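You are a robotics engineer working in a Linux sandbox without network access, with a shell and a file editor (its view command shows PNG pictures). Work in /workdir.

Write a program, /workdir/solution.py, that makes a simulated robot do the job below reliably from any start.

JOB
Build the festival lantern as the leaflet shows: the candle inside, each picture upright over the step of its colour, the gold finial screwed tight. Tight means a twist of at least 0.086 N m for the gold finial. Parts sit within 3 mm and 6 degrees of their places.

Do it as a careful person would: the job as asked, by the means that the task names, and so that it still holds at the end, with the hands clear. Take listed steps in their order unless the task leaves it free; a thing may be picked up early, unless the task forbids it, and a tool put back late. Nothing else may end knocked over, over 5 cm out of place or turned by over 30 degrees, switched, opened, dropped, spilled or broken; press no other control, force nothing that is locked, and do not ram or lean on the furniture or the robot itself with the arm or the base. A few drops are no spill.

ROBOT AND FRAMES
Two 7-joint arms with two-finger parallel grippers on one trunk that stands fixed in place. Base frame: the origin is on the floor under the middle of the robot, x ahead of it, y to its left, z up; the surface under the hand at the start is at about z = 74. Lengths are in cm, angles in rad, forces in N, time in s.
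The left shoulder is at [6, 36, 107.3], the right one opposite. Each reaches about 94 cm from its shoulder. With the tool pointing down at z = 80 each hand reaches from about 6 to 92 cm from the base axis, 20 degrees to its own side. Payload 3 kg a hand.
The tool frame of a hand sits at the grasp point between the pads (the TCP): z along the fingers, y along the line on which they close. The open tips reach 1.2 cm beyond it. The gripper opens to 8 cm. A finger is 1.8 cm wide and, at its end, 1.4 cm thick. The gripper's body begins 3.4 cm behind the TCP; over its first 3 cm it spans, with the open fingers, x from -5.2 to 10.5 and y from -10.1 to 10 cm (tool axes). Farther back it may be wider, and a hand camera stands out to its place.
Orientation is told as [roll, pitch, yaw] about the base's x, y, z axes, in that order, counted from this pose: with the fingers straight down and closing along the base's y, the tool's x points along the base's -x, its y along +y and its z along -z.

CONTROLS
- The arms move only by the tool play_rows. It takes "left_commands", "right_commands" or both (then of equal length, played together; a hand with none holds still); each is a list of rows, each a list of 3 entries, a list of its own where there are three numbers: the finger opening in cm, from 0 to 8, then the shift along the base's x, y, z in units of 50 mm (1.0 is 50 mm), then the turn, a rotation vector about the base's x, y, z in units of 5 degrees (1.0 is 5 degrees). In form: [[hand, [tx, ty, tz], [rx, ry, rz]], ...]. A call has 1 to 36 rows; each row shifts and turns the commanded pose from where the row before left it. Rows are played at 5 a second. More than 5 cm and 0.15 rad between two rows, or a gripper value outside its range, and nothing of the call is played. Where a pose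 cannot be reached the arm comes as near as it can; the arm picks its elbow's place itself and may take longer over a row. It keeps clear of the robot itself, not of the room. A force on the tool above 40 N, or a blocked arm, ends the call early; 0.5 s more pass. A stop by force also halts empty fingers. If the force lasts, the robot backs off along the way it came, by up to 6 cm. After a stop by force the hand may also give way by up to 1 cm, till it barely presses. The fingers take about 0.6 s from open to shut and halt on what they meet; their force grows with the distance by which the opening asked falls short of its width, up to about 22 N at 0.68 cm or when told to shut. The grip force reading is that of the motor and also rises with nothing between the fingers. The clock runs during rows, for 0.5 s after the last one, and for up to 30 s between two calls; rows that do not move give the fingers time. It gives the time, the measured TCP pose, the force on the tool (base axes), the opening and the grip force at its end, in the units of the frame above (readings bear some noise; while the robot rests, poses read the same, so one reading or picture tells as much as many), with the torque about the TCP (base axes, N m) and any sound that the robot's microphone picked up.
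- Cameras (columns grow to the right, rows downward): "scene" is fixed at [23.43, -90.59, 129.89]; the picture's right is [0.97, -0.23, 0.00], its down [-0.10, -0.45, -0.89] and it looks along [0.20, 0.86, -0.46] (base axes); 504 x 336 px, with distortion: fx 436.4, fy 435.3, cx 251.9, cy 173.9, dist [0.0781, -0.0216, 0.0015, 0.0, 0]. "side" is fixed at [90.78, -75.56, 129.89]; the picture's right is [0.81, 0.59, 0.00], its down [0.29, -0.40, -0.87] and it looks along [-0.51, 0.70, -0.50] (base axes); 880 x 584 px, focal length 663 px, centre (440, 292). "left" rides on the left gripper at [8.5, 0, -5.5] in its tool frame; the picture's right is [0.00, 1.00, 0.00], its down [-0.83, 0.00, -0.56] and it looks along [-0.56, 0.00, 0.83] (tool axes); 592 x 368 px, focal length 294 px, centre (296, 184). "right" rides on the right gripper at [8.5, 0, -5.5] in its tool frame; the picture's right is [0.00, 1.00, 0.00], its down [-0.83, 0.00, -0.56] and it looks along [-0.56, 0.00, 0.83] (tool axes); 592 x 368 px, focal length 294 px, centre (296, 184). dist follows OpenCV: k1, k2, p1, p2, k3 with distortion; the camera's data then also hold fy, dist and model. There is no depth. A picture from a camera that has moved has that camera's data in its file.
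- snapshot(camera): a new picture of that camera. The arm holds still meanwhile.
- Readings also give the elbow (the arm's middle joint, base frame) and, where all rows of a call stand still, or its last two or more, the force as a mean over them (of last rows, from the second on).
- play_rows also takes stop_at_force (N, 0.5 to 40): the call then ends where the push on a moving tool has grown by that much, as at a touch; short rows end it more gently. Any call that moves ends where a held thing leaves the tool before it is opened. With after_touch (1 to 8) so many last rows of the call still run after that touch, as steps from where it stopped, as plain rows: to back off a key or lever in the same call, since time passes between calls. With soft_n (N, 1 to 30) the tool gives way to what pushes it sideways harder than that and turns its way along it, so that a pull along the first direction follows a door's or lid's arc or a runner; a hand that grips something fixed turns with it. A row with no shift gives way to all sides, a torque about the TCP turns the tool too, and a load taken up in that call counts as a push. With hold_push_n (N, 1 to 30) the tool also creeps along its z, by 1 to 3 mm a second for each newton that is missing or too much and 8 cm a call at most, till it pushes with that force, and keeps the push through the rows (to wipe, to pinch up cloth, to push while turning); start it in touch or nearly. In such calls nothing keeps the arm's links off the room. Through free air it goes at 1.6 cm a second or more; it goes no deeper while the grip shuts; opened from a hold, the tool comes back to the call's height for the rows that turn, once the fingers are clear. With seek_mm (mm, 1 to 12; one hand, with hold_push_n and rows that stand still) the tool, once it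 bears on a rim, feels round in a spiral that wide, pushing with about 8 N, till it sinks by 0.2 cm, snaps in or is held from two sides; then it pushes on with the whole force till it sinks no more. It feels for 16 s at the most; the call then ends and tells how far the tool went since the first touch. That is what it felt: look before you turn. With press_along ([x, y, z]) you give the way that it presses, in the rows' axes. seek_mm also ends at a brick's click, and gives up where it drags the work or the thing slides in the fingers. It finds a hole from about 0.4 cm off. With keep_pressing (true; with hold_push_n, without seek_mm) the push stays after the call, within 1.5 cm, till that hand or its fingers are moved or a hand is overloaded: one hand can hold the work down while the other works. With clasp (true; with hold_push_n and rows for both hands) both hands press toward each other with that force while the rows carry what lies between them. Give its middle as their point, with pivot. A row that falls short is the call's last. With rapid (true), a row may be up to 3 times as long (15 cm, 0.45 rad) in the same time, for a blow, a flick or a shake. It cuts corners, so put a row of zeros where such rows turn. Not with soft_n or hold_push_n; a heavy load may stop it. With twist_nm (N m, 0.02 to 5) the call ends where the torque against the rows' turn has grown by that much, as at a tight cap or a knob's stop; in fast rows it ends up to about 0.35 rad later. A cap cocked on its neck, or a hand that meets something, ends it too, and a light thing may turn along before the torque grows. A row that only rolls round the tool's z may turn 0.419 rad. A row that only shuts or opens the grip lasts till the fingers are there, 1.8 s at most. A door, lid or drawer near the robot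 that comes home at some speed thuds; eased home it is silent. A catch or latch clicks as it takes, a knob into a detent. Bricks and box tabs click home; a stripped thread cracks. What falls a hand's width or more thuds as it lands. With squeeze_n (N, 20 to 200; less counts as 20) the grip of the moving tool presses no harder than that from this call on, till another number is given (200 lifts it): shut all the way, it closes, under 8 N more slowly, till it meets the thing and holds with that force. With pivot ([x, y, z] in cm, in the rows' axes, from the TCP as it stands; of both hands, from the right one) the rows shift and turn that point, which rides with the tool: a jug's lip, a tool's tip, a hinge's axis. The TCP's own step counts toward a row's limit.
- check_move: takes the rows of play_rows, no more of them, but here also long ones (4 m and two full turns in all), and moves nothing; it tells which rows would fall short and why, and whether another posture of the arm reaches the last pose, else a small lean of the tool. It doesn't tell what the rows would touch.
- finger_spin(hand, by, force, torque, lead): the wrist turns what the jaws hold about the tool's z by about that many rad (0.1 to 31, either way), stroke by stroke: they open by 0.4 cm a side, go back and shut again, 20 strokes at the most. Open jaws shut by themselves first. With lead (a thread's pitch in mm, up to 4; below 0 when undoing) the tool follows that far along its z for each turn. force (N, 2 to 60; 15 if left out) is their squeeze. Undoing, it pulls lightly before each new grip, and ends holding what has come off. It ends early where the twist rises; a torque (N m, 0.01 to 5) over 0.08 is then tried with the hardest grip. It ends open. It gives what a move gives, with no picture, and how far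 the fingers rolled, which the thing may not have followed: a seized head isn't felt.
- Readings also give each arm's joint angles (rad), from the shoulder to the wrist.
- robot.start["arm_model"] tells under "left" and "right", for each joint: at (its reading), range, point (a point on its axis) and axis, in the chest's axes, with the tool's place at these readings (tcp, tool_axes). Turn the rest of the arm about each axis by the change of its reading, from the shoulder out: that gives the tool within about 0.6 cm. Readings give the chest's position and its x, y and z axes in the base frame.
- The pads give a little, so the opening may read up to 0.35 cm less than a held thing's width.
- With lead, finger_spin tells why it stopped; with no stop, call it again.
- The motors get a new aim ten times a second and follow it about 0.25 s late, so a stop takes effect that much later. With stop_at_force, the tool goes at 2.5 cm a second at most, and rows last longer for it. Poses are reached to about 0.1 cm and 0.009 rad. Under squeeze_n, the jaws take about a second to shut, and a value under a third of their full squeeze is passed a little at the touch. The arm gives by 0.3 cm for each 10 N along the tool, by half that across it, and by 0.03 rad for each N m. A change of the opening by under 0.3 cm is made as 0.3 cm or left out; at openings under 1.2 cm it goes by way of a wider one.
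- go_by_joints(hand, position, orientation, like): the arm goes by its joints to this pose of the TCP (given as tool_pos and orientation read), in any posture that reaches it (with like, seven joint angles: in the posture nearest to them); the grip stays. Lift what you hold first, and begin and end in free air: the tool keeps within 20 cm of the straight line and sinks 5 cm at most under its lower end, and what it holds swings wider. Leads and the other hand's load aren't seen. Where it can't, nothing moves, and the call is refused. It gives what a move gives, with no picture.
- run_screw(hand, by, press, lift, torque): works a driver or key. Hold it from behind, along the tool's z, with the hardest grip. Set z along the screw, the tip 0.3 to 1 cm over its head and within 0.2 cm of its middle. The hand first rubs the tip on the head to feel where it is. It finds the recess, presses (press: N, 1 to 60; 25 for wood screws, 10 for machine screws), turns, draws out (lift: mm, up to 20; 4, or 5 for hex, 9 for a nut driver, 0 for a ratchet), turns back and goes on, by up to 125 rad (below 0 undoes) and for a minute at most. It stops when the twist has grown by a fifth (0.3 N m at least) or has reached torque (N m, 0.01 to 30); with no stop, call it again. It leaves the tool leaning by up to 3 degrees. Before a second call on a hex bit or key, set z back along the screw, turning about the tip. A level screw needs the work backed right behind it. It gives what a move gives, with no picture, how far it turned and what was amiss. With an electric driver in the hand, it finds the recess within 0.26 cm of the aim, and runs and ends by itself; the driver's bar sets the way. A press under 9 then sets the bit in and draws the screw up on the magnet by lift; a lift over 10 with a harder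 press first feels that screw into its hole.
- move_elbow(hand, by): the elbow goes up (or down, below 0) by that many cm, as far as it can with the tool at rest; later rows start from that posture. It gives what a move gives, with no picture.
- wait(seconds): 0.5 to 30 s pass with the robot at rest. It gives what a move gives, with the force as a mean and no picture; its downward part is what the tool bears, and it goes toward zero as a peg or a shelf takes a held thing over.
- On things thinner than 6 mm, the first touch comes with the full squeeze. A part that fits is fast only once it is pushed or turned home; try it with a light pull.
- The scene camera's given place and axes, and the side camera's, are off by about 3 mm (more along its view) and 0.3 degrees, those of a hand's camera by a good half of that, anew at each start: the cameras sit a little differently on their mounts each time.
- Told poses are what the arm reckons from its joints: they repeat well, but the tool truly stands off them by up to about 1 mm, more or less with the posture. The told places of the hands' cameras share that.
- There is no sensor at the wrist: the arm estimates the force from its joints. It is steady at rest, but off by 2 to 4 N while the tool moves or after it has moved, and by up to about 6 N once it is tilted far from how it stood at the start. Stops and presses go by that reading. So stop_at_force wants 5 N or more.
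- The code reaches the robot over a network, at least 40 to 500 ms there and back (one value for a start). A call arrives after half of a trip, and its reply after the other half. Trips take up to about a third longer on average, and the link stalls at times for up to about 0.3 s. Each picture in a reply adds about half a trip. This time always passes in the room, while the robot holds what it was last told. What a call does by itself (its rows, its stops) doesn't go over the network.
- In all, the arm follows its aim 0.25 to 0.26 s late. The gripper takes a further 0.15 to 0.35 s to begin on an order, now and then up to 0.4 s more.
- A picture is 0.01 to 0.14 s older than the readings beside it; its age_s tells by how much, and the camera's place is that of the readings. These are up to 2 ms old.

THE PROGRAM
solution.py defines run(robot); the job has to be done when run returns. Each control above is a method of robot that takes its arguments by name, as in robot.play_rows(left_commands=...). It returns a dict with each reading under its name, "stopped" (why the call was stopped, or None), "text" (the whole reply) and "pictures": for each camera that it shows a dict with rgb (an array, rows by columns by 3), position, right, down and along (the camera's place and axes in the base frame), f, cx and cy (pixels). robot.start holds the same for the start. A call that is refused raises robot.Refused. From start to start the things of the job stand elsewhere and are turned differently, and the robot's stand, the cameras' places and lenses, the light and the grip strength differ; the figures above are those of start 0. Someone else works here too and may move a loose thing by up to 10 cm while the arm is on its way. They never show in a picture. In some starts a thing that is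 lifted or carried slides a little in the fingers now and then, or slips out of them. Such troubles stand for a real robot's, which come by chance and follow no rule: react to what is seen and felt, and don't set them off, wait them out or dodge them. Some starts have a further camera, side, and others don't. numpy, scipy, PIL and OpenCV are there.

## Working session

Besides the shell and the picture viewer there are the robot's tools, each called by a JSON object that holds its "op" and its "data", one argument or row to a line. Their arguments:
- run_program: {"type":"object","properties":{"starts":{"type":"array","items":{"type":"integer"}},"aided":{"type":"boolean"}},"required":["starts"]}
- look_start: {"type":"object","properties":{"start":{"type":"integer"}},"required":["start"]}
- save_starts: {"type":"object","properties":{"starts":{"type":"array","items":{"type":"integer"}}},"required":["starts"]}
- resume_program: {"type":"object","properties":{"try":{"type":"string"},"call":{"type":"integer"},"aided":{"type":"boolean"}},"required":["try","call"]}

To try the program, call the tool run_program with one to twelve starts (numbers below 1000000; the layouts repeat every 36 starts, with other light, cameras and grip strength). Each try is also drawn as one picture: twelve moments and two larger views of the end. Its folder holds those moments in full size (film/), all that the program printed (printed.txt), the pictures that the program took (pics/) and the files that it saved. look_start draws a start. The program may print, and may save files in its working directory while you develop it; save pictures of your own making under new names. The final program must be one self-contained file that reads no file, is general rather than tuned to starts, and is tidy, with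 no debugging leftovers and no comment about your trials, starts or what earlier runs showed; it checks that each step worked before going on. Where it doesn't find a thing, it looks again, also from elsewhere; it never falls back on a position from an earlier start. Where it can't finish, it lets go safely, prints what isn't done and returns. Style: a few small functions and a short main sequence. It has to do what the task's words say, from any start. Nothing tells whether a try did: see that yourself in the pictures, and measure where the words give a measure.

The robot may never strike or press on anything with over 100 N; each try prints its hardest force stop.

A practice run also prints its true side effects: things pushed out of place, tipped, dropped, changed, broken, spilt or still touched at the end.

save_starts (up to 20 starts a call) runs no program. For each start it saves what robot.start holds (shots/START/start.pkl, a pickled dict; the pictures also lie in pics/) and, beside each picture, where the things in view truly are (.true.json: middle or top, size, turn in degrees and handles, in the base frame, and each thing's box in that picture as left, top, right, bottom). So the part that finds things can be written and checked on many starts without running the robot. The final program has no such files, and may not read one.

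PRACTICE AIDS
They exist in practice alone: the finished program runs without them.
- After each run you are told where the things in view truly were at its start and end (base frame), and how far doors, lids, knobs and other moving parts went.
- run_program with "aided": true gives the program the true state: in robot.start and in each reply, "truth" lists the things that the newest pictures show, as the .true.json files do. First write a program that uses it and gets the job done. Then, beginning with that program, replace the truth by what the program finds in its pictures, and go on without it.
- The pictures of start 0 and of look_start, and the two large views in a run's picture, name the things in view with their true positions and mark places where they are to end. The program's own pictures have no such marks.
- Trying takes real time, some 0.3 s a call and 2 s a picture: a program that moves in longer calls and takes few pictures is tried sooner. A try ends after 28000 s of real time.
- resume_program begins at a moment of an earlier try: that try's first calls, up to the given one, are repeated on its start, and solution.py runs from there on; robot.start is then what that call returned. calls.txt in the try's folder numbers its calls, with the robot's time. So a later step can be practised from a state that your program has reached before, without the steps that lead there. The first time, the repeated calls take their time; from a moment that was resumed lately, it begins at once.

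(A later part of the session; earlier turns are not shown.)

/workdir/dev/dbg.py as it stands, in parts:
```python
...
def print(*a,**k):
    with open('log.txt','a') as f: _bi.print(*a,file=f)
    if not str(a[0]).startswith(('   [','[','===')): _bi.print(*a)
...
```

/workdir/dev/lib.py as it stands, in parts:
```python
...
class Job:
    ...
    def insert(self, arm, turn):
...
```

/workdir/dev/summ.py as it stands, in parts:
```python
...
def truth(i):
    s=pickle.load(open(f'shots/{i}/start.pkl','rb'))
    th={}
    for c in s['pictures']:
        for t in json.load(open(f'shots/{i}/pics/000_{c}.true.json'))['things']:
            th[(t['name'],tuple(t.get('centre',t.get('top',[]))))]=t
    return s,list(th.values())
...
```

```bash
cd /workdir && cat src/4_job.py
```

```text
# ---------------------------------------------------------------- the job

TRIES = 4
HOVER = 0.6  # how far above its first contact a part is lined up
FIRM = np.array([0.2, 0.2, 0.08, 0.003, 0.003, 0.03])  # spread of a part that stands in the lantern
LEANING = np.array([0.08, 0.08, 0.03, 0.01, 0.01, 0.04])  # spread of a post about its foot
GRIPPED = np.array([0.15, 0.08, 0.3, 0.008, 0.012, 0.008])  # spread of a part in the fingers
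PITCHES = (0, -0.13, 0.13, -0.26, 0.26, -0.42, 0.42)  # of the hand against the part's axis
LOOKOUTS = (((38, 19, 0.1), (46, 19, 0.5)), ((30, 8, 0.15), (48, 28, 0.1)),  # x, y and slant of the view
            ((32, 26, 0.3), (50, 10, 0.15)))


def backed(tool, distance):
    return tool @ up(-distance)


def at_height(tool, height):
    return up(max(height - tool[2, 3], 0)) @ tool


def apart(a, b):
    """Gives the distance and the angle between two poses."""
    return norm((a - b)[:3, 3]), norm(turn_of(inv(a) @ b))


def variants(part):
    return [spin(2 * np.pi * k / part.turns) for k in range(part.turns)]


def grasp_of(part, angle):
    """Gives the tool's pose in the part's frame, pitched by angle and with the palm clear of the part."""
    grasp = up(part.grip + 0.6 * abs(np.sin(angle))) @ pitch(angle) @ DOWN
    return backed(grasp, max(-2.8 - put(inv(grasp), part.shape.corners)[:, 2].min(), 0))


def tidy_pose(part):
    """Stands a part that is nearly upright straight, and turns a leaning round one so that a grasp is level."""
    lean, yaw = lean_and_yaw(part.pose)
    if norm(lean) < 0.08:
        lean = np.zeros(3)
    if part.turns == ROUND and lean.any():
        yaw += wrap(np.arctan2(-lean[0], lean[1]) - yaw, 2 * np.pi / part.turns)
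    part.pose = pose(part.middle(), lean) @ spin(yaw) @ pose(-part.shape.middle)


class Job:
    def __init__(self, robot):
        self.robot = robot
        self.arms = [Arm(robot, 'left'), Arm(robot, 'right')]
        self.plinth, self.parts = make_kit()
        self.lookouts = cycle(LOOKOUTS)

    def scene(self):
        return [part for part in (self.plinth, *self.parts) if part.pose is not None]

    def built(self):
        return [self.plinth, *(part for part in self.parts if part.seated)]

    def lantern(self):
        return Part('lantern', joined(*self.built()), pose=self.plinth.pose)

    # ------------------------------------------------------------ getting about

    def obstacles(self, arm, skip=None):
        points = [put(part.pose, np.vstack([part.shape.corners, part.shape.points[::3]]))
                  for part in self.scene() if part not in (skip, arm.load)]
        feet = [other.outline()[:9] for other in self.arms]
        return np.vstack([np.insert(cloud, 3, 0, axis=1) for cloud in points] + feet)

    def park(self, but=None):
        """Takes the arms out of the way."""
        for arm in self.arms:
            spot = pose((48, 42 * arm.sign - 4, 117)) @ DOWN
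            if arm is not but and apart(arm.tool(), spot)[0] > 2:
                self.cross(arm, spot)

    def travel(self, arm, goal):
        self.park(but=arm)
        self.cross(arm, goal)

    def cross(self, arm, goal):
        """Goes up, across as low as is safe, and down to the goal."""
        start, boxes, balls = arm.tool(), hand_boxes(8), self.obstacles(arm)
        if arm.load:
            held = put(arm.hold, arm.load.shape.corners)
            boxes = np.vstack([boxes, [[held.min(0), held.max(0)]]])
        for height in np.arange(max(start[2, 3], goal[2, 3]), 118, 1.5).tolist() + [118]:
            leg = [at_height(start, height), at_height(goal, height)]
            if all(clearance(tool, boxes, balls) > 1.8 for tool in arm.waypoints(leg, 2, 0.2)):
                break
        if not arm.move(*leg, goal, step=3 if arm.load else 4):
            raise Setback(f'the {arm.side} arm was stopped on its way')

    # ------------------------------------------------------------ finding things

    def survey(self):
        """Looks over the table, each time from other spots, and finds the lantern and the loose parts."""
        views = []
        for arm, (x, y, slant) in product(self.arms, next(self.lookouts)):
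            self.travel(arm, camera_at(np.array([x, y * arm.sign, 118]), 0, slant))
            views.append(arm.look())
        lantern, loose = self.lantern(), [part for part in self.parts if not part.seated]
        if search(lantern, views, []) < 0.85:
            raise Setback('the lantern is not to be seen')
        for part in (self.plinth, *self.parts):
            part.pose = None if part in loose else lantern.pose @ part.seat
        for part in sorted(loose, key=lambda part: -part.shape.high[:2].min()):
            if part is loose[0] and self.sits(part, views):
                part.seated = True
                continue
            part.pose = None
            if search(part, views, self.scene()) < 0.9:
                part.pose = None

    def locate(self, arm, part, hover):
        """Measures a loose part from beside and from where the hand hovers; tells if it lies as was thought."""
        views, before = [], part.pose
        for tool in (up(2) @ hover @ pose((0, -7 * arm.sign, 0)), hover):
            self.travel(arm, tool)
            views.append(arm.look())
        if search(part, views, self.scene(), part.middle()) < 0.9:
            raise Setback(f'the {part.name} is not where it was')
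        tidy_pose(part)
        part.pose = min((part.pose @ turn for turn in variants(part)), key=lambda frame: apart(frame, before)[1])
        distance, angle = apart(part.pose, before)
        return distance < 0.8 and angle < 0.3

    def measure_lantern(self, view, part):
        """Makes sure that the lantern is still there, and updates its pose and that of what the part rests on."""
        lantern, built = self.lantern(), self.built()
        rest = [other for other in self.scene() if other not in built]
        fit(lantern, [view], rest, FIRM)
        share, length = outline_match(lantern, [view], rest)
        if share < 0.5 and length > 40:
            raise Setback('the lantern is not where it was')
        if part.covers and any(arm.load for arm in self.arms):
            return
        change = lantern.pose @ inv(self.plinth.pose)
        for other in built:
            other.pose = change @ other.pose
        for other in part.rests_on:
            spread = LEANING if other.name == 'post' else FIRM
            if outline_match(other, [view], self.scene())[1] > 15:
                fit(other, [view], self.scene(), spread, OUTLINE[-2:] + DETAIL, lantern.pose @ other.seat, np.eye(4))
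                if outline_match(other, [view], self.scene())[0] < 0.2:
                    raise Setback(f'a {other.name} is out of its place')

    def seat_of(self, part):
        """Gives where the part belongs, going by the tops of what it rests on."""
        seat = self.plinth.pose @ part.seat
        if not part.rests_on:
            return seat
        tops = [pyramid('', (1, other.shape.high[2]))[0][1] for other in part.rests_on]
        meant = np.vstack([put(self.plinth.pose @ other.seat, top) for other, top in zip(part.rests_on, tops)])
        found = np.vstack([put(other.pose, top) for other, top in zip(part.rests_on, tops)])
        a, b = meant - meant.mean(0), found - found.mean(0)
        angle = np.arctan2(np.cross(a, b)[:, 2].sum(), (a * b)[:, :2].sum())
        return pose(found.mean(0)) @ spin(angle) @ pose(-meant.mean(0)) @ seat

    # ------------------------------------------------------------ handling

    def plan(self, part, goal):
        """Chooses the arm, its grasp in the part's frame, and the part's turn at the goal."""
        options = []
        boxes = hand_boxes(part.width + 2)
        for arm in self.arms:
            balls = self.obstacles(arm, part)

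            def cost(tool, rise):
                strain = max(arm.strain(tool), arm.strain(up(rise) @ tool))
                if strain > 25:
                    return np.inf
                room = min(clearance(frame, boxes, balls) for frame in (tool, backed(tool, 4), backed(tool, 8), up(5) @ tool))
                return strain + (4 * max(1.2 - room, 0) if room > 0.25 else np.inf)

            for angle in PITCHES:
                grasp = grasp_of(part, angle)
                takes = [cost(part.pose @ turn @ grasp, 12) for turn in variants(part)]
                gives = [cost(goal @ turn @ grasp, part.depth + 3) for turn in variants(part)]
                options += [(take + give + (angle / 0.12) ** 2, arm, first @ grasp, last @ inv(first))
                            for (take, first), (give, last)
                            in product(zip(takes, variants(part)), zip(gives, variants(part)))]
        for total, arm, grasp, turn in sorted(options, key=lambda option: option[0])[:12]:
            take, give = part.pose @ grasp, goal @ turn @ grasp
            if np.isfinite(total):
                self.park(but=arm)
                if arm.can_follow(backed(take, 7), take, up(12) @ take, up(part.depth + 3) @ give, give):
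                    return arm, grasp, turn
        raise Setback(f'no hand can bring the {part.name} to its place')

    def pick(self, arm, part, grasp):
        """Goes down round the part, makes sure that it is still there, grips and lifts it."""
        self.travel(arm, backed(part.pose @ grasp, 6))
        arm.grip(part.width + 2)
        tool = arm.tool()
        for attempt in range(4):
            arm.move(part.pose @ grasp, start=tool, step=0.4, stop_at_force=10)
            view = arm.look()
            tool = view.tool
            fit(part, [view], self.scene(), FIRM)
            if outline_match(part, [view], self.scene())[0] < 0.5:
                break
            tidy_pose(part)
            if (abs((inv(tool) @ part.pose @ grasp)[:3, 3]) < (0.2, 0.06 + 0.04 * attempt, 0.2)).all():
                arm.grip(0)
                if abs(arm.read('finger_gap') - part.width) > min(0.4, 0.7 * part.width):
                    break
                arm.load, arm.source, arm.grasp, arm.hold = part, part.pose, grasp, inv(grasp)
                arm.move(up(2) @ arm.tool(), step=0.7)
                return
        self.let_go(arm, part)
        raise Setback(f'could not get hold of the {part.name}')

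    def let_go(self, arm, part):
        arm.load = None
        arm.grip(part.width + 2)
        arm.move(backed(arm.tool(), 6), step=1.5)

    def measure_hold(self, arm):
        """Takes a picture and finds in it how the part sits in the fingers."""
        view, part = arm.look(), arm.load
        part.pose = view.tool @ arm.hold
        fit(part, [view], self.scene(), GRIPPED, OUTLINE + CREASES + DETAIL, view.tool @ inv(arm.grasp), arm.grasp)
        arm.hold = inv(view.tool) @ part.pose
        return view

    def line_up(self, arm, turn):
        """Brings the held part right over its seat."""
        part = arm.load
        rise = up(part.depth + HOVER)
        aside = pose((0, -4 if part.name.endswith('panel') else 0, 0.4))  # clear of the step of its colour
        self.travel(arm, rise @ self.seat_of(part) @ aside @ turn @ inv(arm.hold))
        view = self.measure_hold(arm)
        for attempt in range(8):
            part.pose = view.tool @ arm.hold
            if attempt < 3:
                self.measure_lantern(view, part)
            goal = rise @ self.seat_of(part) @ turn
            if part.turns == ROUND:
                goal = goal @ spin(lean_and_yaw(inv(goal) @ part.pose)[1])
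            shift, angle = (goal - part.pose)[:3, 3], apart(goal, part.pose)[1]
            if abs(shift[:2]).max() < 0.045 + 0.01 * attempt and angle < 0.012 and abs(shift[2]) < 0.2:
                return view.tool, pose(shift) @ view.tool
            arm.move((goal @ inv(part.pose) if angle > 0.007 else pose(shift)) @ view.tool, start=view.tool, step=0.5)
            view = arm.look()
        raise Setback(f'the {part.name} cannot be lined up')

    def lower(self, arm, start, end):
        """Goes down to the end pose or till something bears, and gives how much of the way is left."""
        if start[2, 3] - end[2, 3] > 4:
            if not arm.move(up(2) @ end, start=start, step=0.3, stop_at_force=8):
                return arm.tool()[2, 3] - end[2, 3]
            start = arm.look().tool
        arm.move(up(-0.1) @ end, start=start, step=0.15, stop_at_force=8)
        return arm.tool()[2, 3] - end[2, 3]

    def insert(self, arm, turn):
        part = arm.load
        for _ in range(4):
            above, goal = self.line_up(arm, turn)
            if self.lower(arm, above, up(part.slide - HOVER - part.depth) @ goal) < 0.3:
                return
            arm.move(above, step=0.5)
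        raise Setback(f'the {part.name} does not go in')

    def sits(self, part, views):
        """Tells whether the views show the part in its seat."""
        part.pose = seat = self.seat_of(part)
        fit(part, views, self.scene(), (0.15, 0.15, 0.15, 0.02, 0.02, 0.05))
        distance, angle = apart(seat @ pose(part.shape.middle), part.pose @ pose(part.shape.middle))
        share, length = outline_match(part, views, self.scene())
        if length < 20:  # blue on blue
            share = outline_match(part, views, self.scene(), (False, 0, 1))[0] - 0.1
        return distance < 0.3 and angle < 0.09 and share > 0.5

    def check_seated(self, arm, part):
        view = arm.look()
        part.pose = self.seat_of(part)
        self.measure_lantern(view, part)
        if not self.sits(part, [view]):
            raise Setback(f'the {part.name} does not sit in its place')
        part.seated = True

    def set_down(self, arm, place):
        """Stands the held part at a place and lets go."""
        part = arm.load
        self.travel(arm, up(2.5) @ place @ inv(arm.hold))
        self.measure_hold(arm)
        arm.move(up(2) @ place @ inv(arm.hold), step=0.5)
        self.lower(arm, arm.tool(), place @ inv(arm.hold))
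        part.pose = arm.tool() @ arm.hold
        self.let_go(arm, part)

    def free_hands(self):
        for arm in self.arms:
            if arm.load:
                self.set_down(arm, arm.source)

    def build(self):
        """Fits the parts in their order; after a setback it takes stock and goes on from there."""
        for _ in range(TRIES):
            try:
                self.free_hands()
                self.survey()
                for part in self.parts[:-1]:
                    if not part.seated:
                        self.install(part)
                return
            except Setback as setback:
                print(f'Setback: {setback}.')

    def approach(self, part):
        """Plans how to fit a part and brings the hand over it."""
        for _ in range(3):
            arm, grasp, turn = self.plan(part, up(part.slide + 0.5) @ self.seat_of(part))
            if part.covers:
                self.travel(arm, up(part.depth + HOVER) @ self.seat_of(part) @ turn @ grasp)
                self.measure_lantern(arm.look(), part)
            if self.locate(arm, part, backed(part.pose @ grasp, 7)):
                return arm, grasp, turn
        raise Setback(f'the {part.name} does not stay put')

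    def install(self, part):
        if part.pose is None:
            raise Setback(f'the {part.name} is not to be seen')
        arm, grasp, turn = self.approach(part)
        self.pick(arm, part, grasp)
        self.measure_hold(arm)
        self.insert(arm, turn)
        self.let_go(arm, part)
        self.check_seated(arm, part)
```

```bash
cd /workdir && cat mk.sh res.sh lib.sh; for f in dbg t_run t_res hd t_a ed fake sh summ; do echo "--- $f"; cat dev/$f.py; done; ls runs | tail -8; ls shots | wc -l
```

```text
cat src/[1-4]*.py dev/dbg.py ${1:-dev/t_run.py} > solution.py
sh lib.sh
# res.sh run ckpt [tail]: builds a dev program that resumes from a checkpoint
sh lib.sh
cat src/[1-4]*.py dev/dbg.py > solution.py
python - "$1" "$2" >> solution.py <<'PY'
import sys,glob,base64
f=glob.glob(f'runs/{sys.argv[1]}*')[0]+f'/ck{int(sys.argv[2]):04d}.pkl'
am=glob.glob('shots/0/start.pkl')[0]
print(f"_CK={base64.b64encode(open(f,'rb').read())!r}")
PY
cat ${3:-dev/t_res.py} >> solution.py
cat src/[1-4]*.py > dev/lib.py
--- dbg


# ---- development only
import pickle as _pk, time as _tm, functools as _ft
np.set_printoptions(precision=3,suppress=True,linewidth=200)
_N=[0]; _pic=[0]
import builtins as _bi
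def print(*a,**k):
    with open('log.txt','a') as f: _bi.print(*a,file=f)
    if not str(a[0]).startswith(('   [','[','===')): _bi.print(*a)
class _Rob:
    def __init__(s,r): s._r=r; s.start=r.start; s.Refused=r.Refused
    def __getattr__(s,n):
        f=getattr(s._r,n)
        def g(**k):
            r=f(**k); _N[0]+=1
            if n=='check_move' and 'short' in r['text']: print(f'   [{_N[0]}] check:',r['text'][:150])
            if r.get('stopped'): print(f'   [{_N[0]}] STOP',r['stopped'][:90],[(r.get(h+'_wrist_force'),r.get(h+'_tool_pos')) for h in('left','right') if h+'_commands' in k],r.get('sound'))
            if n=='finger_spin' or 'twist_nm' in k or 'seek_mm' in k: print(f'   [{_N[0]}]',n,r['text'][:330].replace('\n',' | '))
            return r
        return g
def _tw(T): return np.r_[T[:3,3],turn_of(T)]
_fit=fit; _insearch=[0]; _shots={}
def fit(part,views,scene,spread,*a,**k):
    p0=part.pose; _fit(part,views,scene,spread,*a,**k)
    if _insearch[0]: return
    m,n=outline_match(part,views,scene); e=misses(views,[nearest_edges(v,part,scene,DETAIL[-1]) for v in views],part.pose)
    print(f'   [{_N[0]}] fit {part.name}{" (held)" if np.array_equal(spread,GRIPPED) else ""} d={_tw(inv(p0)@part.pose)} out={m:.2f}/{n} det={(abs(e)<.5).mean() if len(e) else 0:.2f}/{len(e)}'+_true(part))
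    _keep(part,views,scene,p0)
def _keep(part,views,scene,p0):
    if part.name=='lantern': return
    _shots.setdefault(_N[0],[]).append(dict(name=part.name,i=([_job.plinth]+_job.parts).index(part),before=p0,after=part.pose,poses=[p.pose for p in [_job.plinth]+_job.parts],views=[v.n for v in views],corr=[inv(v.told)@v.camera for v in views]))
_search=search
def search(part,views,scene,near=None):
    _insearch[0]=1; p0=part.pose; s=_search(part,views,scene,near); _insearch[0]=0
    print(f'   [{_N[0]}] search {part.name} {s:.2f} at {part.middle()} tilt {np.degrees(tilt_of(part.pose)):.1f} yaw {np.degrees(lean_and_yaw(part.pose)[1]):.1f}'+_true(part)); _keep(part,views,scene,p0); return s
_truth=[None]
def _true(part):
    th=_truth[0]
    if not th: return ''
    if isinstance(th,dict): th=th.get('things',[])
    key={'top frame':'frame'}.get(part.name,part.name).replace(' panel',' picture')
    c=[t for t in th if key in t['name'] and 'centre' in t]
    if not c: return ''
    t=min(c,key=lambda t:norm(np.array(t['centre'])-part.middle()))
    return f" | err {(part.middle()-t['centre']).round(2)} yaw {np.degrees(wrap(lean_and_yaw(part.pose)[1]-np.radians(t['yaw']),QUARTER)):.1f} tilt {np.degrees(tilt_of(part.pose)):.1f}/{t['tilt']}"
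_look=Arm.look; _views={}
def _look2(s):
    r=s.robot.snapshot(camera=s.side); p=r['pictures'][s.side]; v=View(p,float(s.read('finger_gap')),s.correction); v.n=_N[0]; p=dict(p,truth=r.get('truth')); _truth[0]=r.get('truth')
    _pk.dump((p,float(s.read('finger_gap'))),open(f'v{v.n:04d}.pkl','wb')); return v
Arm.look=_look2
def _log(cls,name,show):
    f=getattr(cls,name,None)
    if f is None: return
    def g(s,*a,**k):
        try: r=f(s,*a,**k)
        except Setback as e: print(f'[{_N[0]}] {name} SETBACK {e}'); raise
        t=show(s,r,*a)
        if t: print(f'[{_N[0]}] {name}',t)
        return r
    setattr(cls,name,g)
def _desc(a,T): c=a.coordinates(T); return f'{c[:3].round(1)} lean {np.degrees(norm(c[3:6])):.0f} yaw {np.degrees(c[6]):.0f} strain {a.strain(T):.1f}'
_log(Job,'plan',lambda s,r,p,g,*a:f'{p.name}: {r[0].side} take {_desc(r[0],p.pose@r[1])} give {_desc(r[0],g@r[2]@r[1])}')
_log(Arm,'calibrate',lambda a,r:f'{_tw(a.correction)}')
_log(Job,'pick',lambda s,r,a,*x:f"gap {a.read('finger_gap')} force {a.read('grip_force')}")
_log(Job,'line_up',lambda s,r,a,t:f"off {_tw(inv(s.seat_of(a.load)@t)@a.load.pose)} f {a.read('wrist_force')}")
_log(Job,'lower',lambda s,r,a,*x:f"left {r:.2f} f {a.read('wrist_force')} tq {a.read('wrist_torque')}")
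_log(Job,'check_seated',lambda s,r,a,p:f"{p.name} {_tw(inv(s.plinth.pose@p.seat)@p.pose)}")
_log(Job,'set_down',lambda s,r,a,p:'done')
_log(Job,'survey',lambda s,r:_ckpt('survey'))
_log(Job,'install',lambda s,r,p:_ckpt(p.name))
def _ckpt(tag):
    _pk.dump(dict(n=_N[0],poses=[(p.pose,p.seated,None) for p in [_job.plinth]+_job.parts],corr=[a.correction for a in _job.arms],op=[a.opening for a in _job.arms]),open(f'ck{_N[0]:04d}.pkl','wb')); print(f'=== checkpoint {_N[0]} {tag}')
    _pk.dump(_shots,open('shots.pkl','wb'))
def _load(job,f):
    c=_pk.load(open(f,'rb')); _N[0]=c['n']
    for p,(a,b,st) in zip([job.plinth]+job.parts,c['poses']): p.pose,p.seated=a,b
    for a,x,o in zip(job.arms,c['corr'],c['op']): a.correction,a.opening=x,o
_init=Job.__init__
def _init2(s,robot):
    global _job; _job=s; _init(s,robot)
Job.__init__=_init2
--- t_run
def run(robot):
    job=Job(_Rob(robot))
    try:
        for a in job.arms: a.calibrate(); a.move(at_height(a.tool(),110))
        job.build()
    finally: _pk.dump(_shots,open('shots.pkl','wb'))
--- t_res
def _resume(robot):
    import base64
    open('ck.pkl','wb').write(base64.b64decode(_CK))
    r=_Rob(robot); r.start=dict(robot.start); r.start.update({k:v for k,v in robot.wait(seconds=0.5).items() if k!='pictures'})
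    if 'arm_model' not in r.start: r.start['arm_model']={h:{'point':[None,[6,36*s,0]]} for h,s in(('left',1),('right',-1))}
    job=Job(r); _load(job,'ck.pkl'); _N[0]+=1; return job
def run(robot):
    job=_resume(robot)
    try:
        try:
            for p in job.parts[:-1]:
                if not p.seated: job.install(p)
        except Setback as e: print('Setback',e); job.build()
    finally: _pk.dump(_shots,open('shots.pkl','wb'))
--- hd
def _resume(robot):
    import base64
    open('ck.pkl','wb').write(base64.b64decode(_CK))
    r=_Rob(robot); r.start=dict(robot.start); r.start.update({k:v for k,v in robot.wait(seconds=0.5).items() if k!='pictures'})
    if 'arm_model' not in r.start: r.start['arm_model']={h:{'point':[None,[6,36*s,0]]} for h,s in(('left',1),('right',-1))}
    job=Job(r); _load(job,'ck.pkl'); _N[0]+=1; return job
--- t_a
def _resume(robot):
    import base64
    open('ck.pkl','wb').write(base64.b64decode(_CK))
    r=_Rob(robot); r.start=dict(robot.start); r.start.update({k:v for k,v in robot.wait(seconds=0.5).items() if k!='pictures'})
    if 'arm_model' not in r.start: r.start['arm_model']={h:{'point':[None,[6,36*s,0]]} for h,s in(('left',1),('right',-1))}
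    job=Job(r); _load(job,'ck.pkl'); _N[0]+=1; return job
def tr(*names):
    th=_truth[0]
    if isinstance(th,dict): th=th['things']
    return [(t['name'][:9],t['centre'],t['yaw'],t['tilt']) for t in th if any(n in t['name'] for n in names)]
def rest(r): return {k:v for k,v in r.items() if not k.startswith(('left','right','chest')) and k not in('text','pictures','truth')}
def run(robot):
    job=_resume(robot); part=job.parts[-1]; job.arms[0].opening=5.6
    try:
        job.build()
        arm,grasp,turn=job.approach(part); job.pick(arm,part,grasp); job.measure_hold(arm)
        above,goal=job.line_up(arm,turn)
        job.lower(arm,above,up(-HOVER-part.depth)@goal); v=arm.look(); print('contact',v.tool[:3,3],tr('finial'))
        def spin_(by,tq,lead=1):
            arm.readings=r=robot.finger_spin(hand=arm.side,by=by,force=15,torque=tq,lead=lead)
            v=arm.look(); print(tq,rest(r),r[arm.side+'_wrist_torque'],r[arm.side+'_wrist_force']); print('  ->',v.tool[:3,3],round(arm.coordinates(v.tool)[6],2),tr('finial','frame','plinth'))
            return r
        for k in range(5):
            if spin_(25,0.1)['stopped']: break
        for tq in (0.1,0.12,0.15,0.2,0.25,0.3,0.4): spin_(2,tq)
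    finally: _pk.dump(_shots,open('shots.pkl','wb'))
--- ed
def sub(f,a,b):
    f={'g':'src/1_geometry.py','v':'src/2_vision.py','a':'src/3_arm.py','j':'src/4_job.py','d':'dev/dbg.py'}.get(f,f)
    s=open(f).read(); assert s.count(a)==1,(s.count(a),a); open(f,'w').write(s.replace(a,b))
def func(f,name,new):
    import re
    f={'g':'src/1_geometry.py','v':'src/2_vision.py','a':'src/3_arm.py','j':'src/4_job.py','d':'dev/dbg.py'}.get(f,f)
    L=open(f).read().split('\n'); i=[k for k,l in enumerate(L) if re.match(rf'\s*def {name}\(',l)]; assert len(i)==1,(name,i); i=i[0]
    ind=len(L[i])-len(L[i].lstrip()); j=i+1
    while j<len(L) and (not L[j].strip() or len(L[j])-len(L[j].lstrip())>ind): j+=1
    while not L[j-1].strip(): j-=1
    L[i:j]=new.strip('\n').split('\n') if new.strip() else []
    open(f,'w').write('\n'.join(L))
--- fake
from off import *
class Fake:
    Refused=KeyError
    def __init__(s,n=7): s.start=pickle.load(open(f'shots/{n}/start.pkl','rb'))
    def check_move(s,**k): return {'text':''}
def job_at(run,ck,n=7):
    j=Job(Fake(n)); c=pickle.load(open(glob.glob(f'runs/{run}*')[0]+f'/ck{ck:04d}.pkl','rb'))
    for p,(a,b,st) in zip([j.plinth]+j.parts,c['poses']): p.pose,p.seated=a,b
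    for a,x in zip(j.arms,c['corr']): a.correction=x
    j.park=lambda but=None:None
    return j
--- sh
# sh.py run out scale call[:k][:crop]...  overlay of the fits made at a call
from off import *
def load(run,n,k=-1):
    shots=pickle.load(open(f'{run}/shots.pkl','rb')); s=shots[n][k]
    plinth,parts=make_kit(); allp=[plinth]+parts
    for p,x in zip(allp,s['poses']): p.pose=x
    views=[]
    for v,c in zip(s['views'],s['corr']):
        p,g=pickle.load(open(f'{run}/v{v:04d}.pkl','rb')); views.append(View(p,g,c))
    return s,allp[s['i']],views,[p for p in allp if p.pose is not None]
def crop(view,part,scene,size=640,raw=False,margin=15):
    uv=view.project(part.corners()); H,W=view.clear.shape
    x0,y0=np.maximum(uv.min(0)-margin,0).astype(int); x1,y1=np.minimum(uv.max(0)+margin,(W,H)).astype(int)
    if x1-x0<10 or y1-y0<10: x0,y0,x1,y1=0,0,W,H
    sc=max(1,min(8,int(size/max(x1-x0,y1-y0))))
    im=overlay(view,[] if raw else [part],scene,sc)
    return im[y0*sc:y1*sc,x0*sc:x1*sc]
def sheet(ims,out,cols):
    H=max(i.shape[0] for i in ims);W=max(i.shape[1] for i in ims)
    ims=[np.pad(i,((0,H-i.shape[0]+2),(0,W-i.shape[1]+2),(0,0))) for i in ims]
    while len(ims)%cols: ims.append(np.zeros_like(ims[0]))
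    cv2.imwrite(out,np.vstack([np.hstack(ims[r:r+cols]) for r in range(0,len(ims),cols)]))
if __name__=='__main__':
    run=glob.glob(f'runs/{sys.argv[1]}*')[0]; ims=[]
    for a in sys.argv[4:]:
        a=a.split(':'); s,part,views,scene=load(run,int(a[0]),int(a[1]) if len(a)>1 and a[1] else -1)
        for v in views:
            mode=a[2] if len(a)>2 else ''
            im=overlay(v,[part] if mode=='f' else scene if mode=='a' else [],scene,max(1,int(sys.argv[3])//592)) if mode in('f','a','w') else crop(v,part,scene,int(sys.argv[3]),mode=='r')
            im=np.ascontiguousarray(im); cv2.putText(im,f'{a[0]} {part.name}',(3,14),0,.5,(255,255,255),1,cv2.LINE_AA); ims.append(im)
    sheet(ims,'dev/a.png',int(sys.argv[2]))
--- summ
import pickle, json, glob, numpy as np
def truth(i):
    s=pickle.load(open(f'shots/{i}/start.pkl','rb'))
    th={}
    for c in s['pictures']:
        for t in json.load(open(f'shots/{i}/pics/000_{c}.true.json'))['things']:
            th[(t['name'],tuple(t.get('centre',t.get('top',[]))))]=t
    return s,list(th.values())
if __name__=='__main__':
  for i in range(36):
    s,th=truth(i)
    print('==',i,len(s['pictures']), s['left_tool_pos'], s['right_tool_pos'], s['chest position'], s['chest axes'][0])
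    o=[]
    for t in th:
        if 'size' not in t: o.append(str(t)); continue
        n=t['name']
        if n=='lantern post' and any(x.startswith('post') for x in o): continue
        if 'panel' in n and 'yellow' not in n: continue
        n=n.replace('lantern ','').replace('picture panel','').replace('green craft ','').replace('battery ','').replace('gold ','')
        o.append(f"{n} {t['centre']} {t['yaw']:.0f}"+(f" T{t['tilt']}" if t['tilt'] else ''))
    print('   ','; '.join(o))
022_start7
023_start7
024_start7
025_start7
026_start7
027_start7
028_start7
029_start7
36
```

View /workdir/start0/pics/000_side.png

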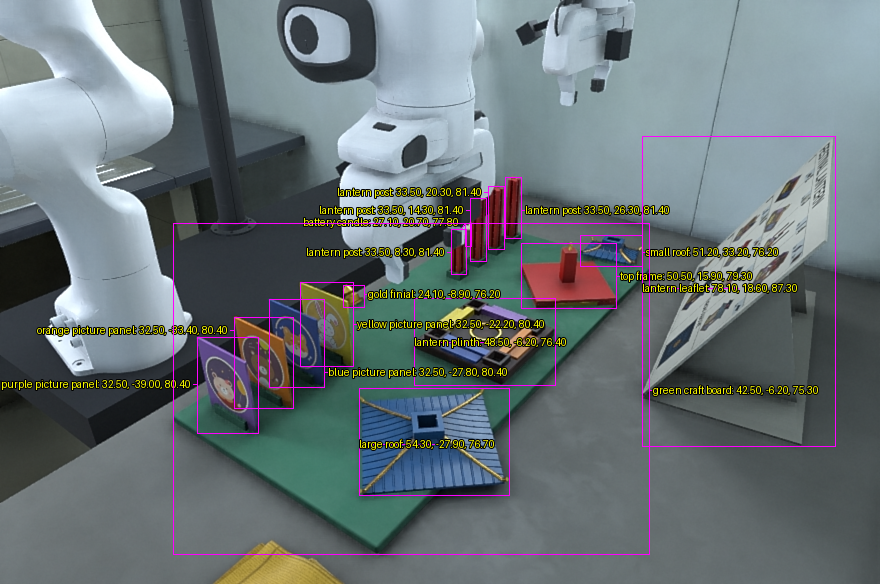

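```bash
cd /workdir && for r in 027 028 029; do echo "== $r"; grep -v '^   \[' runs/${r}_start7/log.txt | cut -c1-260 | tail -22; done; ls runs/029_start7 | head -50; python - <<'E'
import sys; sys.path.insert(0,'dev')
from summ import *
s,th=truth(0)
for t in th:
    if 'finial' in t['name'] or 'candle' in t['name']: print(t)
E
```

```text
== 027
left_mean force: [0.09, 0.66, -0.07]
left_wrist_torque: [-0.11, 0.02, 0.1]
left_finger_gap: 5.62
left_grip_force: 0.1
left_joint angles: [0.068, -0.445, -0.096, 2.269, -0.045, 1.311, -0.009]
left_elbow: [-0.1, 37.19, 139.41]
right_tool_pos: [51.84, 3.6, 97.1]
right_orientation
  -> [51.777  3.642 97.222] 1.4793044416588785 [('lantern p', [51.9, 3.6, 76.4], -89.0, 0), ('top frame', [51.9, 3.6, 92.4], -90.0, 0), ('large roo', [51.9, 3.6, 91.1], -90.0, 0), ('small roo', [51.9, 3.6, 94.0], -90.0, 0), ('gold fini', [51.9, 3.6, 97.0], -40
t: 874.7
left_tool_pos: [48.02, 38.01, 117.05]
left_orientation: [0.003, -0.007, -0.002]
left_wrist_force: [0.3, 0.9, -0.1]
left_mean force: [0.23, 0.86, -0.14]
left_wrist_torque: [-0.12, 0.04, 0.11]
left_finger_gap: 5.62
left_grip_force: 0.1
left_joint angles: [0.068, -0.445, -0.096, 2.269, -0.045, 1.311, -0.009]
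left_elbow: [-0.1, 37.19, 139.41]
right_tool_pos: [51.88, 3.61, 97.11]
right_orienta
  -> [51.827  3.65  97.223] 1.1815767107561967 [('lantern p', [51.9, 3.6, 76.4], -89.0, 0), ('top frame', [51.8, 3.6, 92.4], -89.0, 0), ('large roo', [51.9, 3.6, 91.1], -89.0, 0), ('small roo', [51.9, 3.7, 94.0], -89.0, 0), ('gold fini', [51.8, 3.6, 97.0], -58
== 028
[('lantern p', [51.9, 3.6, 76.4], -89.0, 0), ('top frame', [56.4, 3.6, 92.6], -89.0, 7), ('large roo', [56.3, 3.7, 91.3], -89.0, 7), ('small roo', [50.5, 19.0, 76.6], -82.0, 0), ('gold fini', [52.5, 4.2, 93.1], 167.0, 5)]
0.1 {'stopped': 'the jaws are shut, and hold nothing', 't': 724.3, 'head pan, tilt': [0.131, 0.925], 'stops so far': '2, the hardest at 47 N', 'fingers rolled': 0.0, 'strokes': 0} [-0.12, 0.04, 0.14]
  -> [52.027  3.516 96.35 ] 2.11 [('lantern p', [51.9, 3.6, 76.4], -89.0, 0), ('top frame', [56.4, 3.6, 92.6], -89.0, 7), ('gold fini', [52.5, 4.2, 93.1], 167.0, 5)]
0.1 {'stopped': 'the jaws are shut, and hold nothing', 't': 726.6, 'head pan, tilt': [0.131, 0.925], 'stops so far': '2, the hardest at 47 N', 'fingers rolled': 0.0, 'strokes': 0} [-0.12, 0.04, 0.15]
  -> [52.027  3.516 96.36 ] 2.11 [('lantern p', [51.9, 3.6, 76.4], -89.0, 0), ('top frame', [56.4, 3.6, 92.6], -89.0, 7), ('gold fini', [52.5, 4.2, 93.1], 167.0, 5)]
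0.12 {'stopped': 'the jaws are shut, and hold nothing', 't': 728.9, 'head pan, tilt': [0.131, 0.925], 'stops so far': '2, the hardest at 47 N', 'fingers rolled': 0.0, 'strokes': 0} [-0.13, 0.03, 0.15]
  -> [52.026  3.515 96.35 ] 2.11 [('lantern p', [51.9, 3.6, 76.4], -89.0, 0), ('top frame', [56.4, 3.6, 92.6], -89.0, 7), ('gold fini', [52.5, 4.2, 93.1], 167.0, 5)]
0.15 {'stopped': 'the jaws are shut, and hold nothing', 't': 731.1, 'head pan, tilt': [0.131, 0.925], 'stops so far': '2, the hardest at 47 N', 'fingers rolled': 0.0, 'strokes': 0} [-0.13, 0.02, 0.15]
  -> [52.026  3.515 96.35 ] 2.11 [('lantern p', [51.9, 3.6, 76.4], -89.0, 0), ('top frame', [56.4, 3.6, 92.6], -89.0, 7), ('gold fini', [52.5, 4.2, 93.1], 167.0, 5)]
0.2 {'stopped': 'the jaws are shut, and hold nothing', 't': 733.4, 'head pan, tilt': [0.131, 0.925], 'stops so far': '2, the hardest at 47 N', 'fingers rolled': 0.0, 'strokes': 0} [-0.11, 0.04, 0.15]
  -> [52.026  3.515 96.35 ] 2.11 [('lantern p', [51.9, 3.6, 76.4], -89.0, 0), ('top frame', [56.4, 3.6, 92.6], -89.0, 7), ('gold fini', [52.5, 4.2, 93.1], 167.0, 5)]
0.25 {'stopped': 'the jaws are shut, and hold nothing', 't': 735.7, 'head pan, tilt': [0.131, 0.925], 'stops so far': '2, the hardest at 47 N', 'fingers rolled': 0.0, 'strokes': 0} [-0.13, 0.04, 0.15]
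  -> [52.026  3.515 96.35 ] 2.11 [('lantern p', [51.9, 3.6, 76.4], -89.0, 0), ('top frame', [56.4, 3.6, 92.6], -89.0, 7), ('gold fini', [52.5, 4.2, 93.1], 167.0, 5)]
0.3 {'stopped': 'the jaws are shut, and hold nothing', 't': 738.0, 'head pan, tilt': [0.131, 0.925], 'stops so far': '2, the hardest at 47 N', 'fingers rolled': 0.0, 'strokes': 0} [-0.12, 0.03, 0.16]
  -> [52.027  3.516 96.35 ] 2.11 [('lantern p', [51.9, 3.6, 76.4], -89.0, 0), ('top frame', [56.4, 3.6, 92.6], -89.0, 7), ('gold fini', [52.5, 4.2, 93.1], 167.0, 5)]
0.4 {'stopped': 'the jaws are shut, and hold nothing', 't': 740.3, 'head pan, tilt': [0.131, 0.925], 'stops so far': '2, the hardest at 47 N', 'fingers rolled': 0.0, 'strokes': 0} [-0.12, 0.02, 0.15]
  -> [52.027  3.516 96.35 ] 2.11 [('lantern p', [51.9, 3.6, 76.4], -89.0, 0), ('top frame', [56.4, 3.6, 92.6], -89.0, 7), ('gold fini', [52.5, 4.2, 93.1], 167.0, 5)]
== 029
[378] lower left 0.48 f [1.5 0.3 3.3] tq [-0.12  0.05  0.15]
contact [51.919  3.831 97.666] [('gold fini', [51.9, 3.7, 97.6], -67.0, 0)]
0.1 {'stopped': None, 't': 697.3, 'head pan, tilt': [0.131, 0.925], 'fingers rolled': 18.326, 'strokes': 7} [0.1, -0.08, 0.13] [0.3, -2.4, 1.8]
  -> [51.925  3.777 97.418] -1.02 [('lantern p', [51.9, 3.6, 76.4], -89.0, 0), ('top frame', [51.9, 3.7, 92.4], -90.0, 0), ('gold fini', [51.9, 3.7, 97.3], -38.0, 0)]
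0.1 {'stopped': None, 't': 757.6, 'head pan, tilt': [0.131, 0.925], 'fingers rolled': 15.708, 'strokes': 6} [-0.02, 0.38, 0.06] [3.9, -1.0, 1.4]
  -> [52.03   3.8   97.219] -1.03 [('lantern p', [51.9, 3.6, 76.4], -89.0, 0), ('top frame', [52.0, 3.7, 92.4], -90.0, 0), ('gold fini', [52.0, 3.7, 97.0], 140.0, 0)]
0.1 {'stopped': 'the twist at the wrist rose to the torque asked for', 't': 791.2, 'head pan, tilt': [0.131, 0.925], 'fingers rolled': 3.648, 'strokes': 4} [0.14, -0.1, 0.05] [0.8, -1.9, -0.5]
  -> [51.962  3.721 97.265] 2.48 [('lantern p', [51.9, 3.6, 76.4], -89.0, 0), ('top frame', [52.0, 3.6, 92.4], -89.0, 0), ('gold fini', [52.0, 3.6, 97.0], -82.0, 0)]
0.1 {'stopped': 'the twist at the wrist rose to the torque asked for', 't': 803.5, 'head pan, tilt': [0.131, 0.925], 'fingers rolled': 0.035, 'strokes': 2} [-0.07, 0.08, 0.02] [0.6, -0.6, -0.1]
  -> [51.91   3.706 97.282] 2.35 [('lantern p', [51.9, 3.6, 76.4], -89.0, 0), ('top frame', [51.9, 3.6, 92.4], -89.0, 0), ('gold fini', [51.9, 3.6, 97.0], -82.0, 0)]
0.12 {'stopped': 'the twist at the wrist rose to the torque asked for', 't': 815.4, 'head pan, tilt': [0.131, 0.925], 'fingers rolled': 0.035, 'strokes': 2} [-0.11, -0.05, 0.09] [0.5, -0.5, -0.4]
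  -> [51.866  3.657 97.308] 2.21 [('lantern p', [51.9, 3.6, 76.4], -89.0, 0), ('top frame', [51.9, 3.6, 92.4], -89.0, 0), ('gold fini', [51.9, 3.6, 97.0], -82.0, 0)]
0.15 {'stopped': 'the twist at the wrist rose to the torque asked for', 't': 827.5, 'head pan, tilt': [0.131, 0.925], 'fingers rolled': 0.209, 'strokes': 2} [-0.06, -0.09, 0.07] [0.6, -0.9, 0.9]
  -> [51.866  3.694 97.317] 1.91 [('lantern p', [51.9, 3.6, 76.4], -89.0, 0), ('top frame', [51.9, 3.6, 92.4], -90.0, 0), ('gold fini', [51.9, 3.6, 97.0], -83.0, 0)]
0.2 {'stopped': 'the twist at the wrist rose to the torque asked for', 't': 839.5, 'head pan, tilt': [0.131, 0.925], 'fingers rolled': 0.035, 'strokes': 2} [0.05, 0.05, 0.09] [1.9, -1.1, 0.9]
  -> [51.868  3.699 97.325] 1.75 [('lantern p', [51.9, 3.6, 76.4], -89.0, 0), ('top frame', [51.9, 3.6, 92.4], -90.0, 0), ('gold fini', [51.9, 3.6, 97.0], -83.0, 0)]
0.25 {'stopped': 'the twist at the wrist rose to the torque asked for', 't': 852.3, 'head pan, tilt': [0.131, 0.925], 'fingers rolled': 0.209, 'strokes': 2} [-0.02, -0.04, 0.04] [0.7, -1.0, 2.2]
  -> [51.882  3.73  97.332] 1.27 [('lantern p', [51.9, 3.6, 76.4], -89.0, 0), ('top frame', [51.9, 3.6, 92.4], -90.0, 0), ('gold fini', [51.9, 3.6, 97.0], -83.0, 0)]
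0.3 {'stopped': 'the twist at the wrist rose to the torque asked for', 't': 867.7, 'head pan, tilt': [0.131, 0.925], 'fingers rolled': 1.047, 'strokes': 2} [-0.08, 0.17, 0.05] [2.3, -0.5, 0.3]
  -> [51.91   3.723 97.356] 0.65 [('lantern p', [51.9, 3.6, 76.4], -89.0, 0), ('top frame', [51.9, 3.6, 92.4], -90.0, 0), ('gold fini', [51.9, 3.6, 97.0], -83.0, 0)]
0.4 {'stopped': None, 't': 884.4, 'head pan, tilt': [0.131, 0.925], 'fingers rolled': 2.007, 'strokes': 3} [-0.07, -0.03, 0.13] [0.5, -0.4, 1.8]
  -> [51.994  3.661 97.403] -0.28 [('lantern p', [51.9, 3.6, 76.4], -89.0, 0), ('top frame', [51.9, 3.6, 92.4], -90.0, 0), ('gold fini', [51.9, 3.6, 97.0], -83.0, 0)]
calls.txt
ck.pkl
ck0337.pkl
ck0362.pkl
film
film.png
log.txt
pics
printed.txt
shots.pkl
solution.py
v0330.pkl
v0332.pkl
v0335.pkl
v0337.pkl
v0341.pkl
v0343.pkl
v0345.pkl
v0349.pkl
v0352.pkl
v0354.pkl
v0356.pkl
v0358.pkl
v0362.pkl
v0366.pkl
v0368.pkl
v0372.pkl
v0375.pkl
v0377.pkl
v0379.pkl
v0380.pkl
v0381.pkl
v0382.pkl
v0383.pkl
v0384.pkl
v0385.pkl
v0386.pkl
v0387.pkl
v0388.pkl
v0389.pkl
{'name': 'battery candle', 'centre': [27.1, 20.7, 77.8], 'size': [3.8, 3.8, 5.3], 'yaw': -80.0, 'tilt': 0, 'foot_top_z': [75.2, 80.5], 'box': [465, 223, 471, 246]}
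{'name': 'gold finial', 'centre': [24.1, -8.9, 76.2], 'size': [3.2, 3.4, 3.2], 'yaw': 64.0, 'tilt': 31, 'foot_top_z': [73.7, 78.8], 'box': [343, 285, 364, 307]}
```

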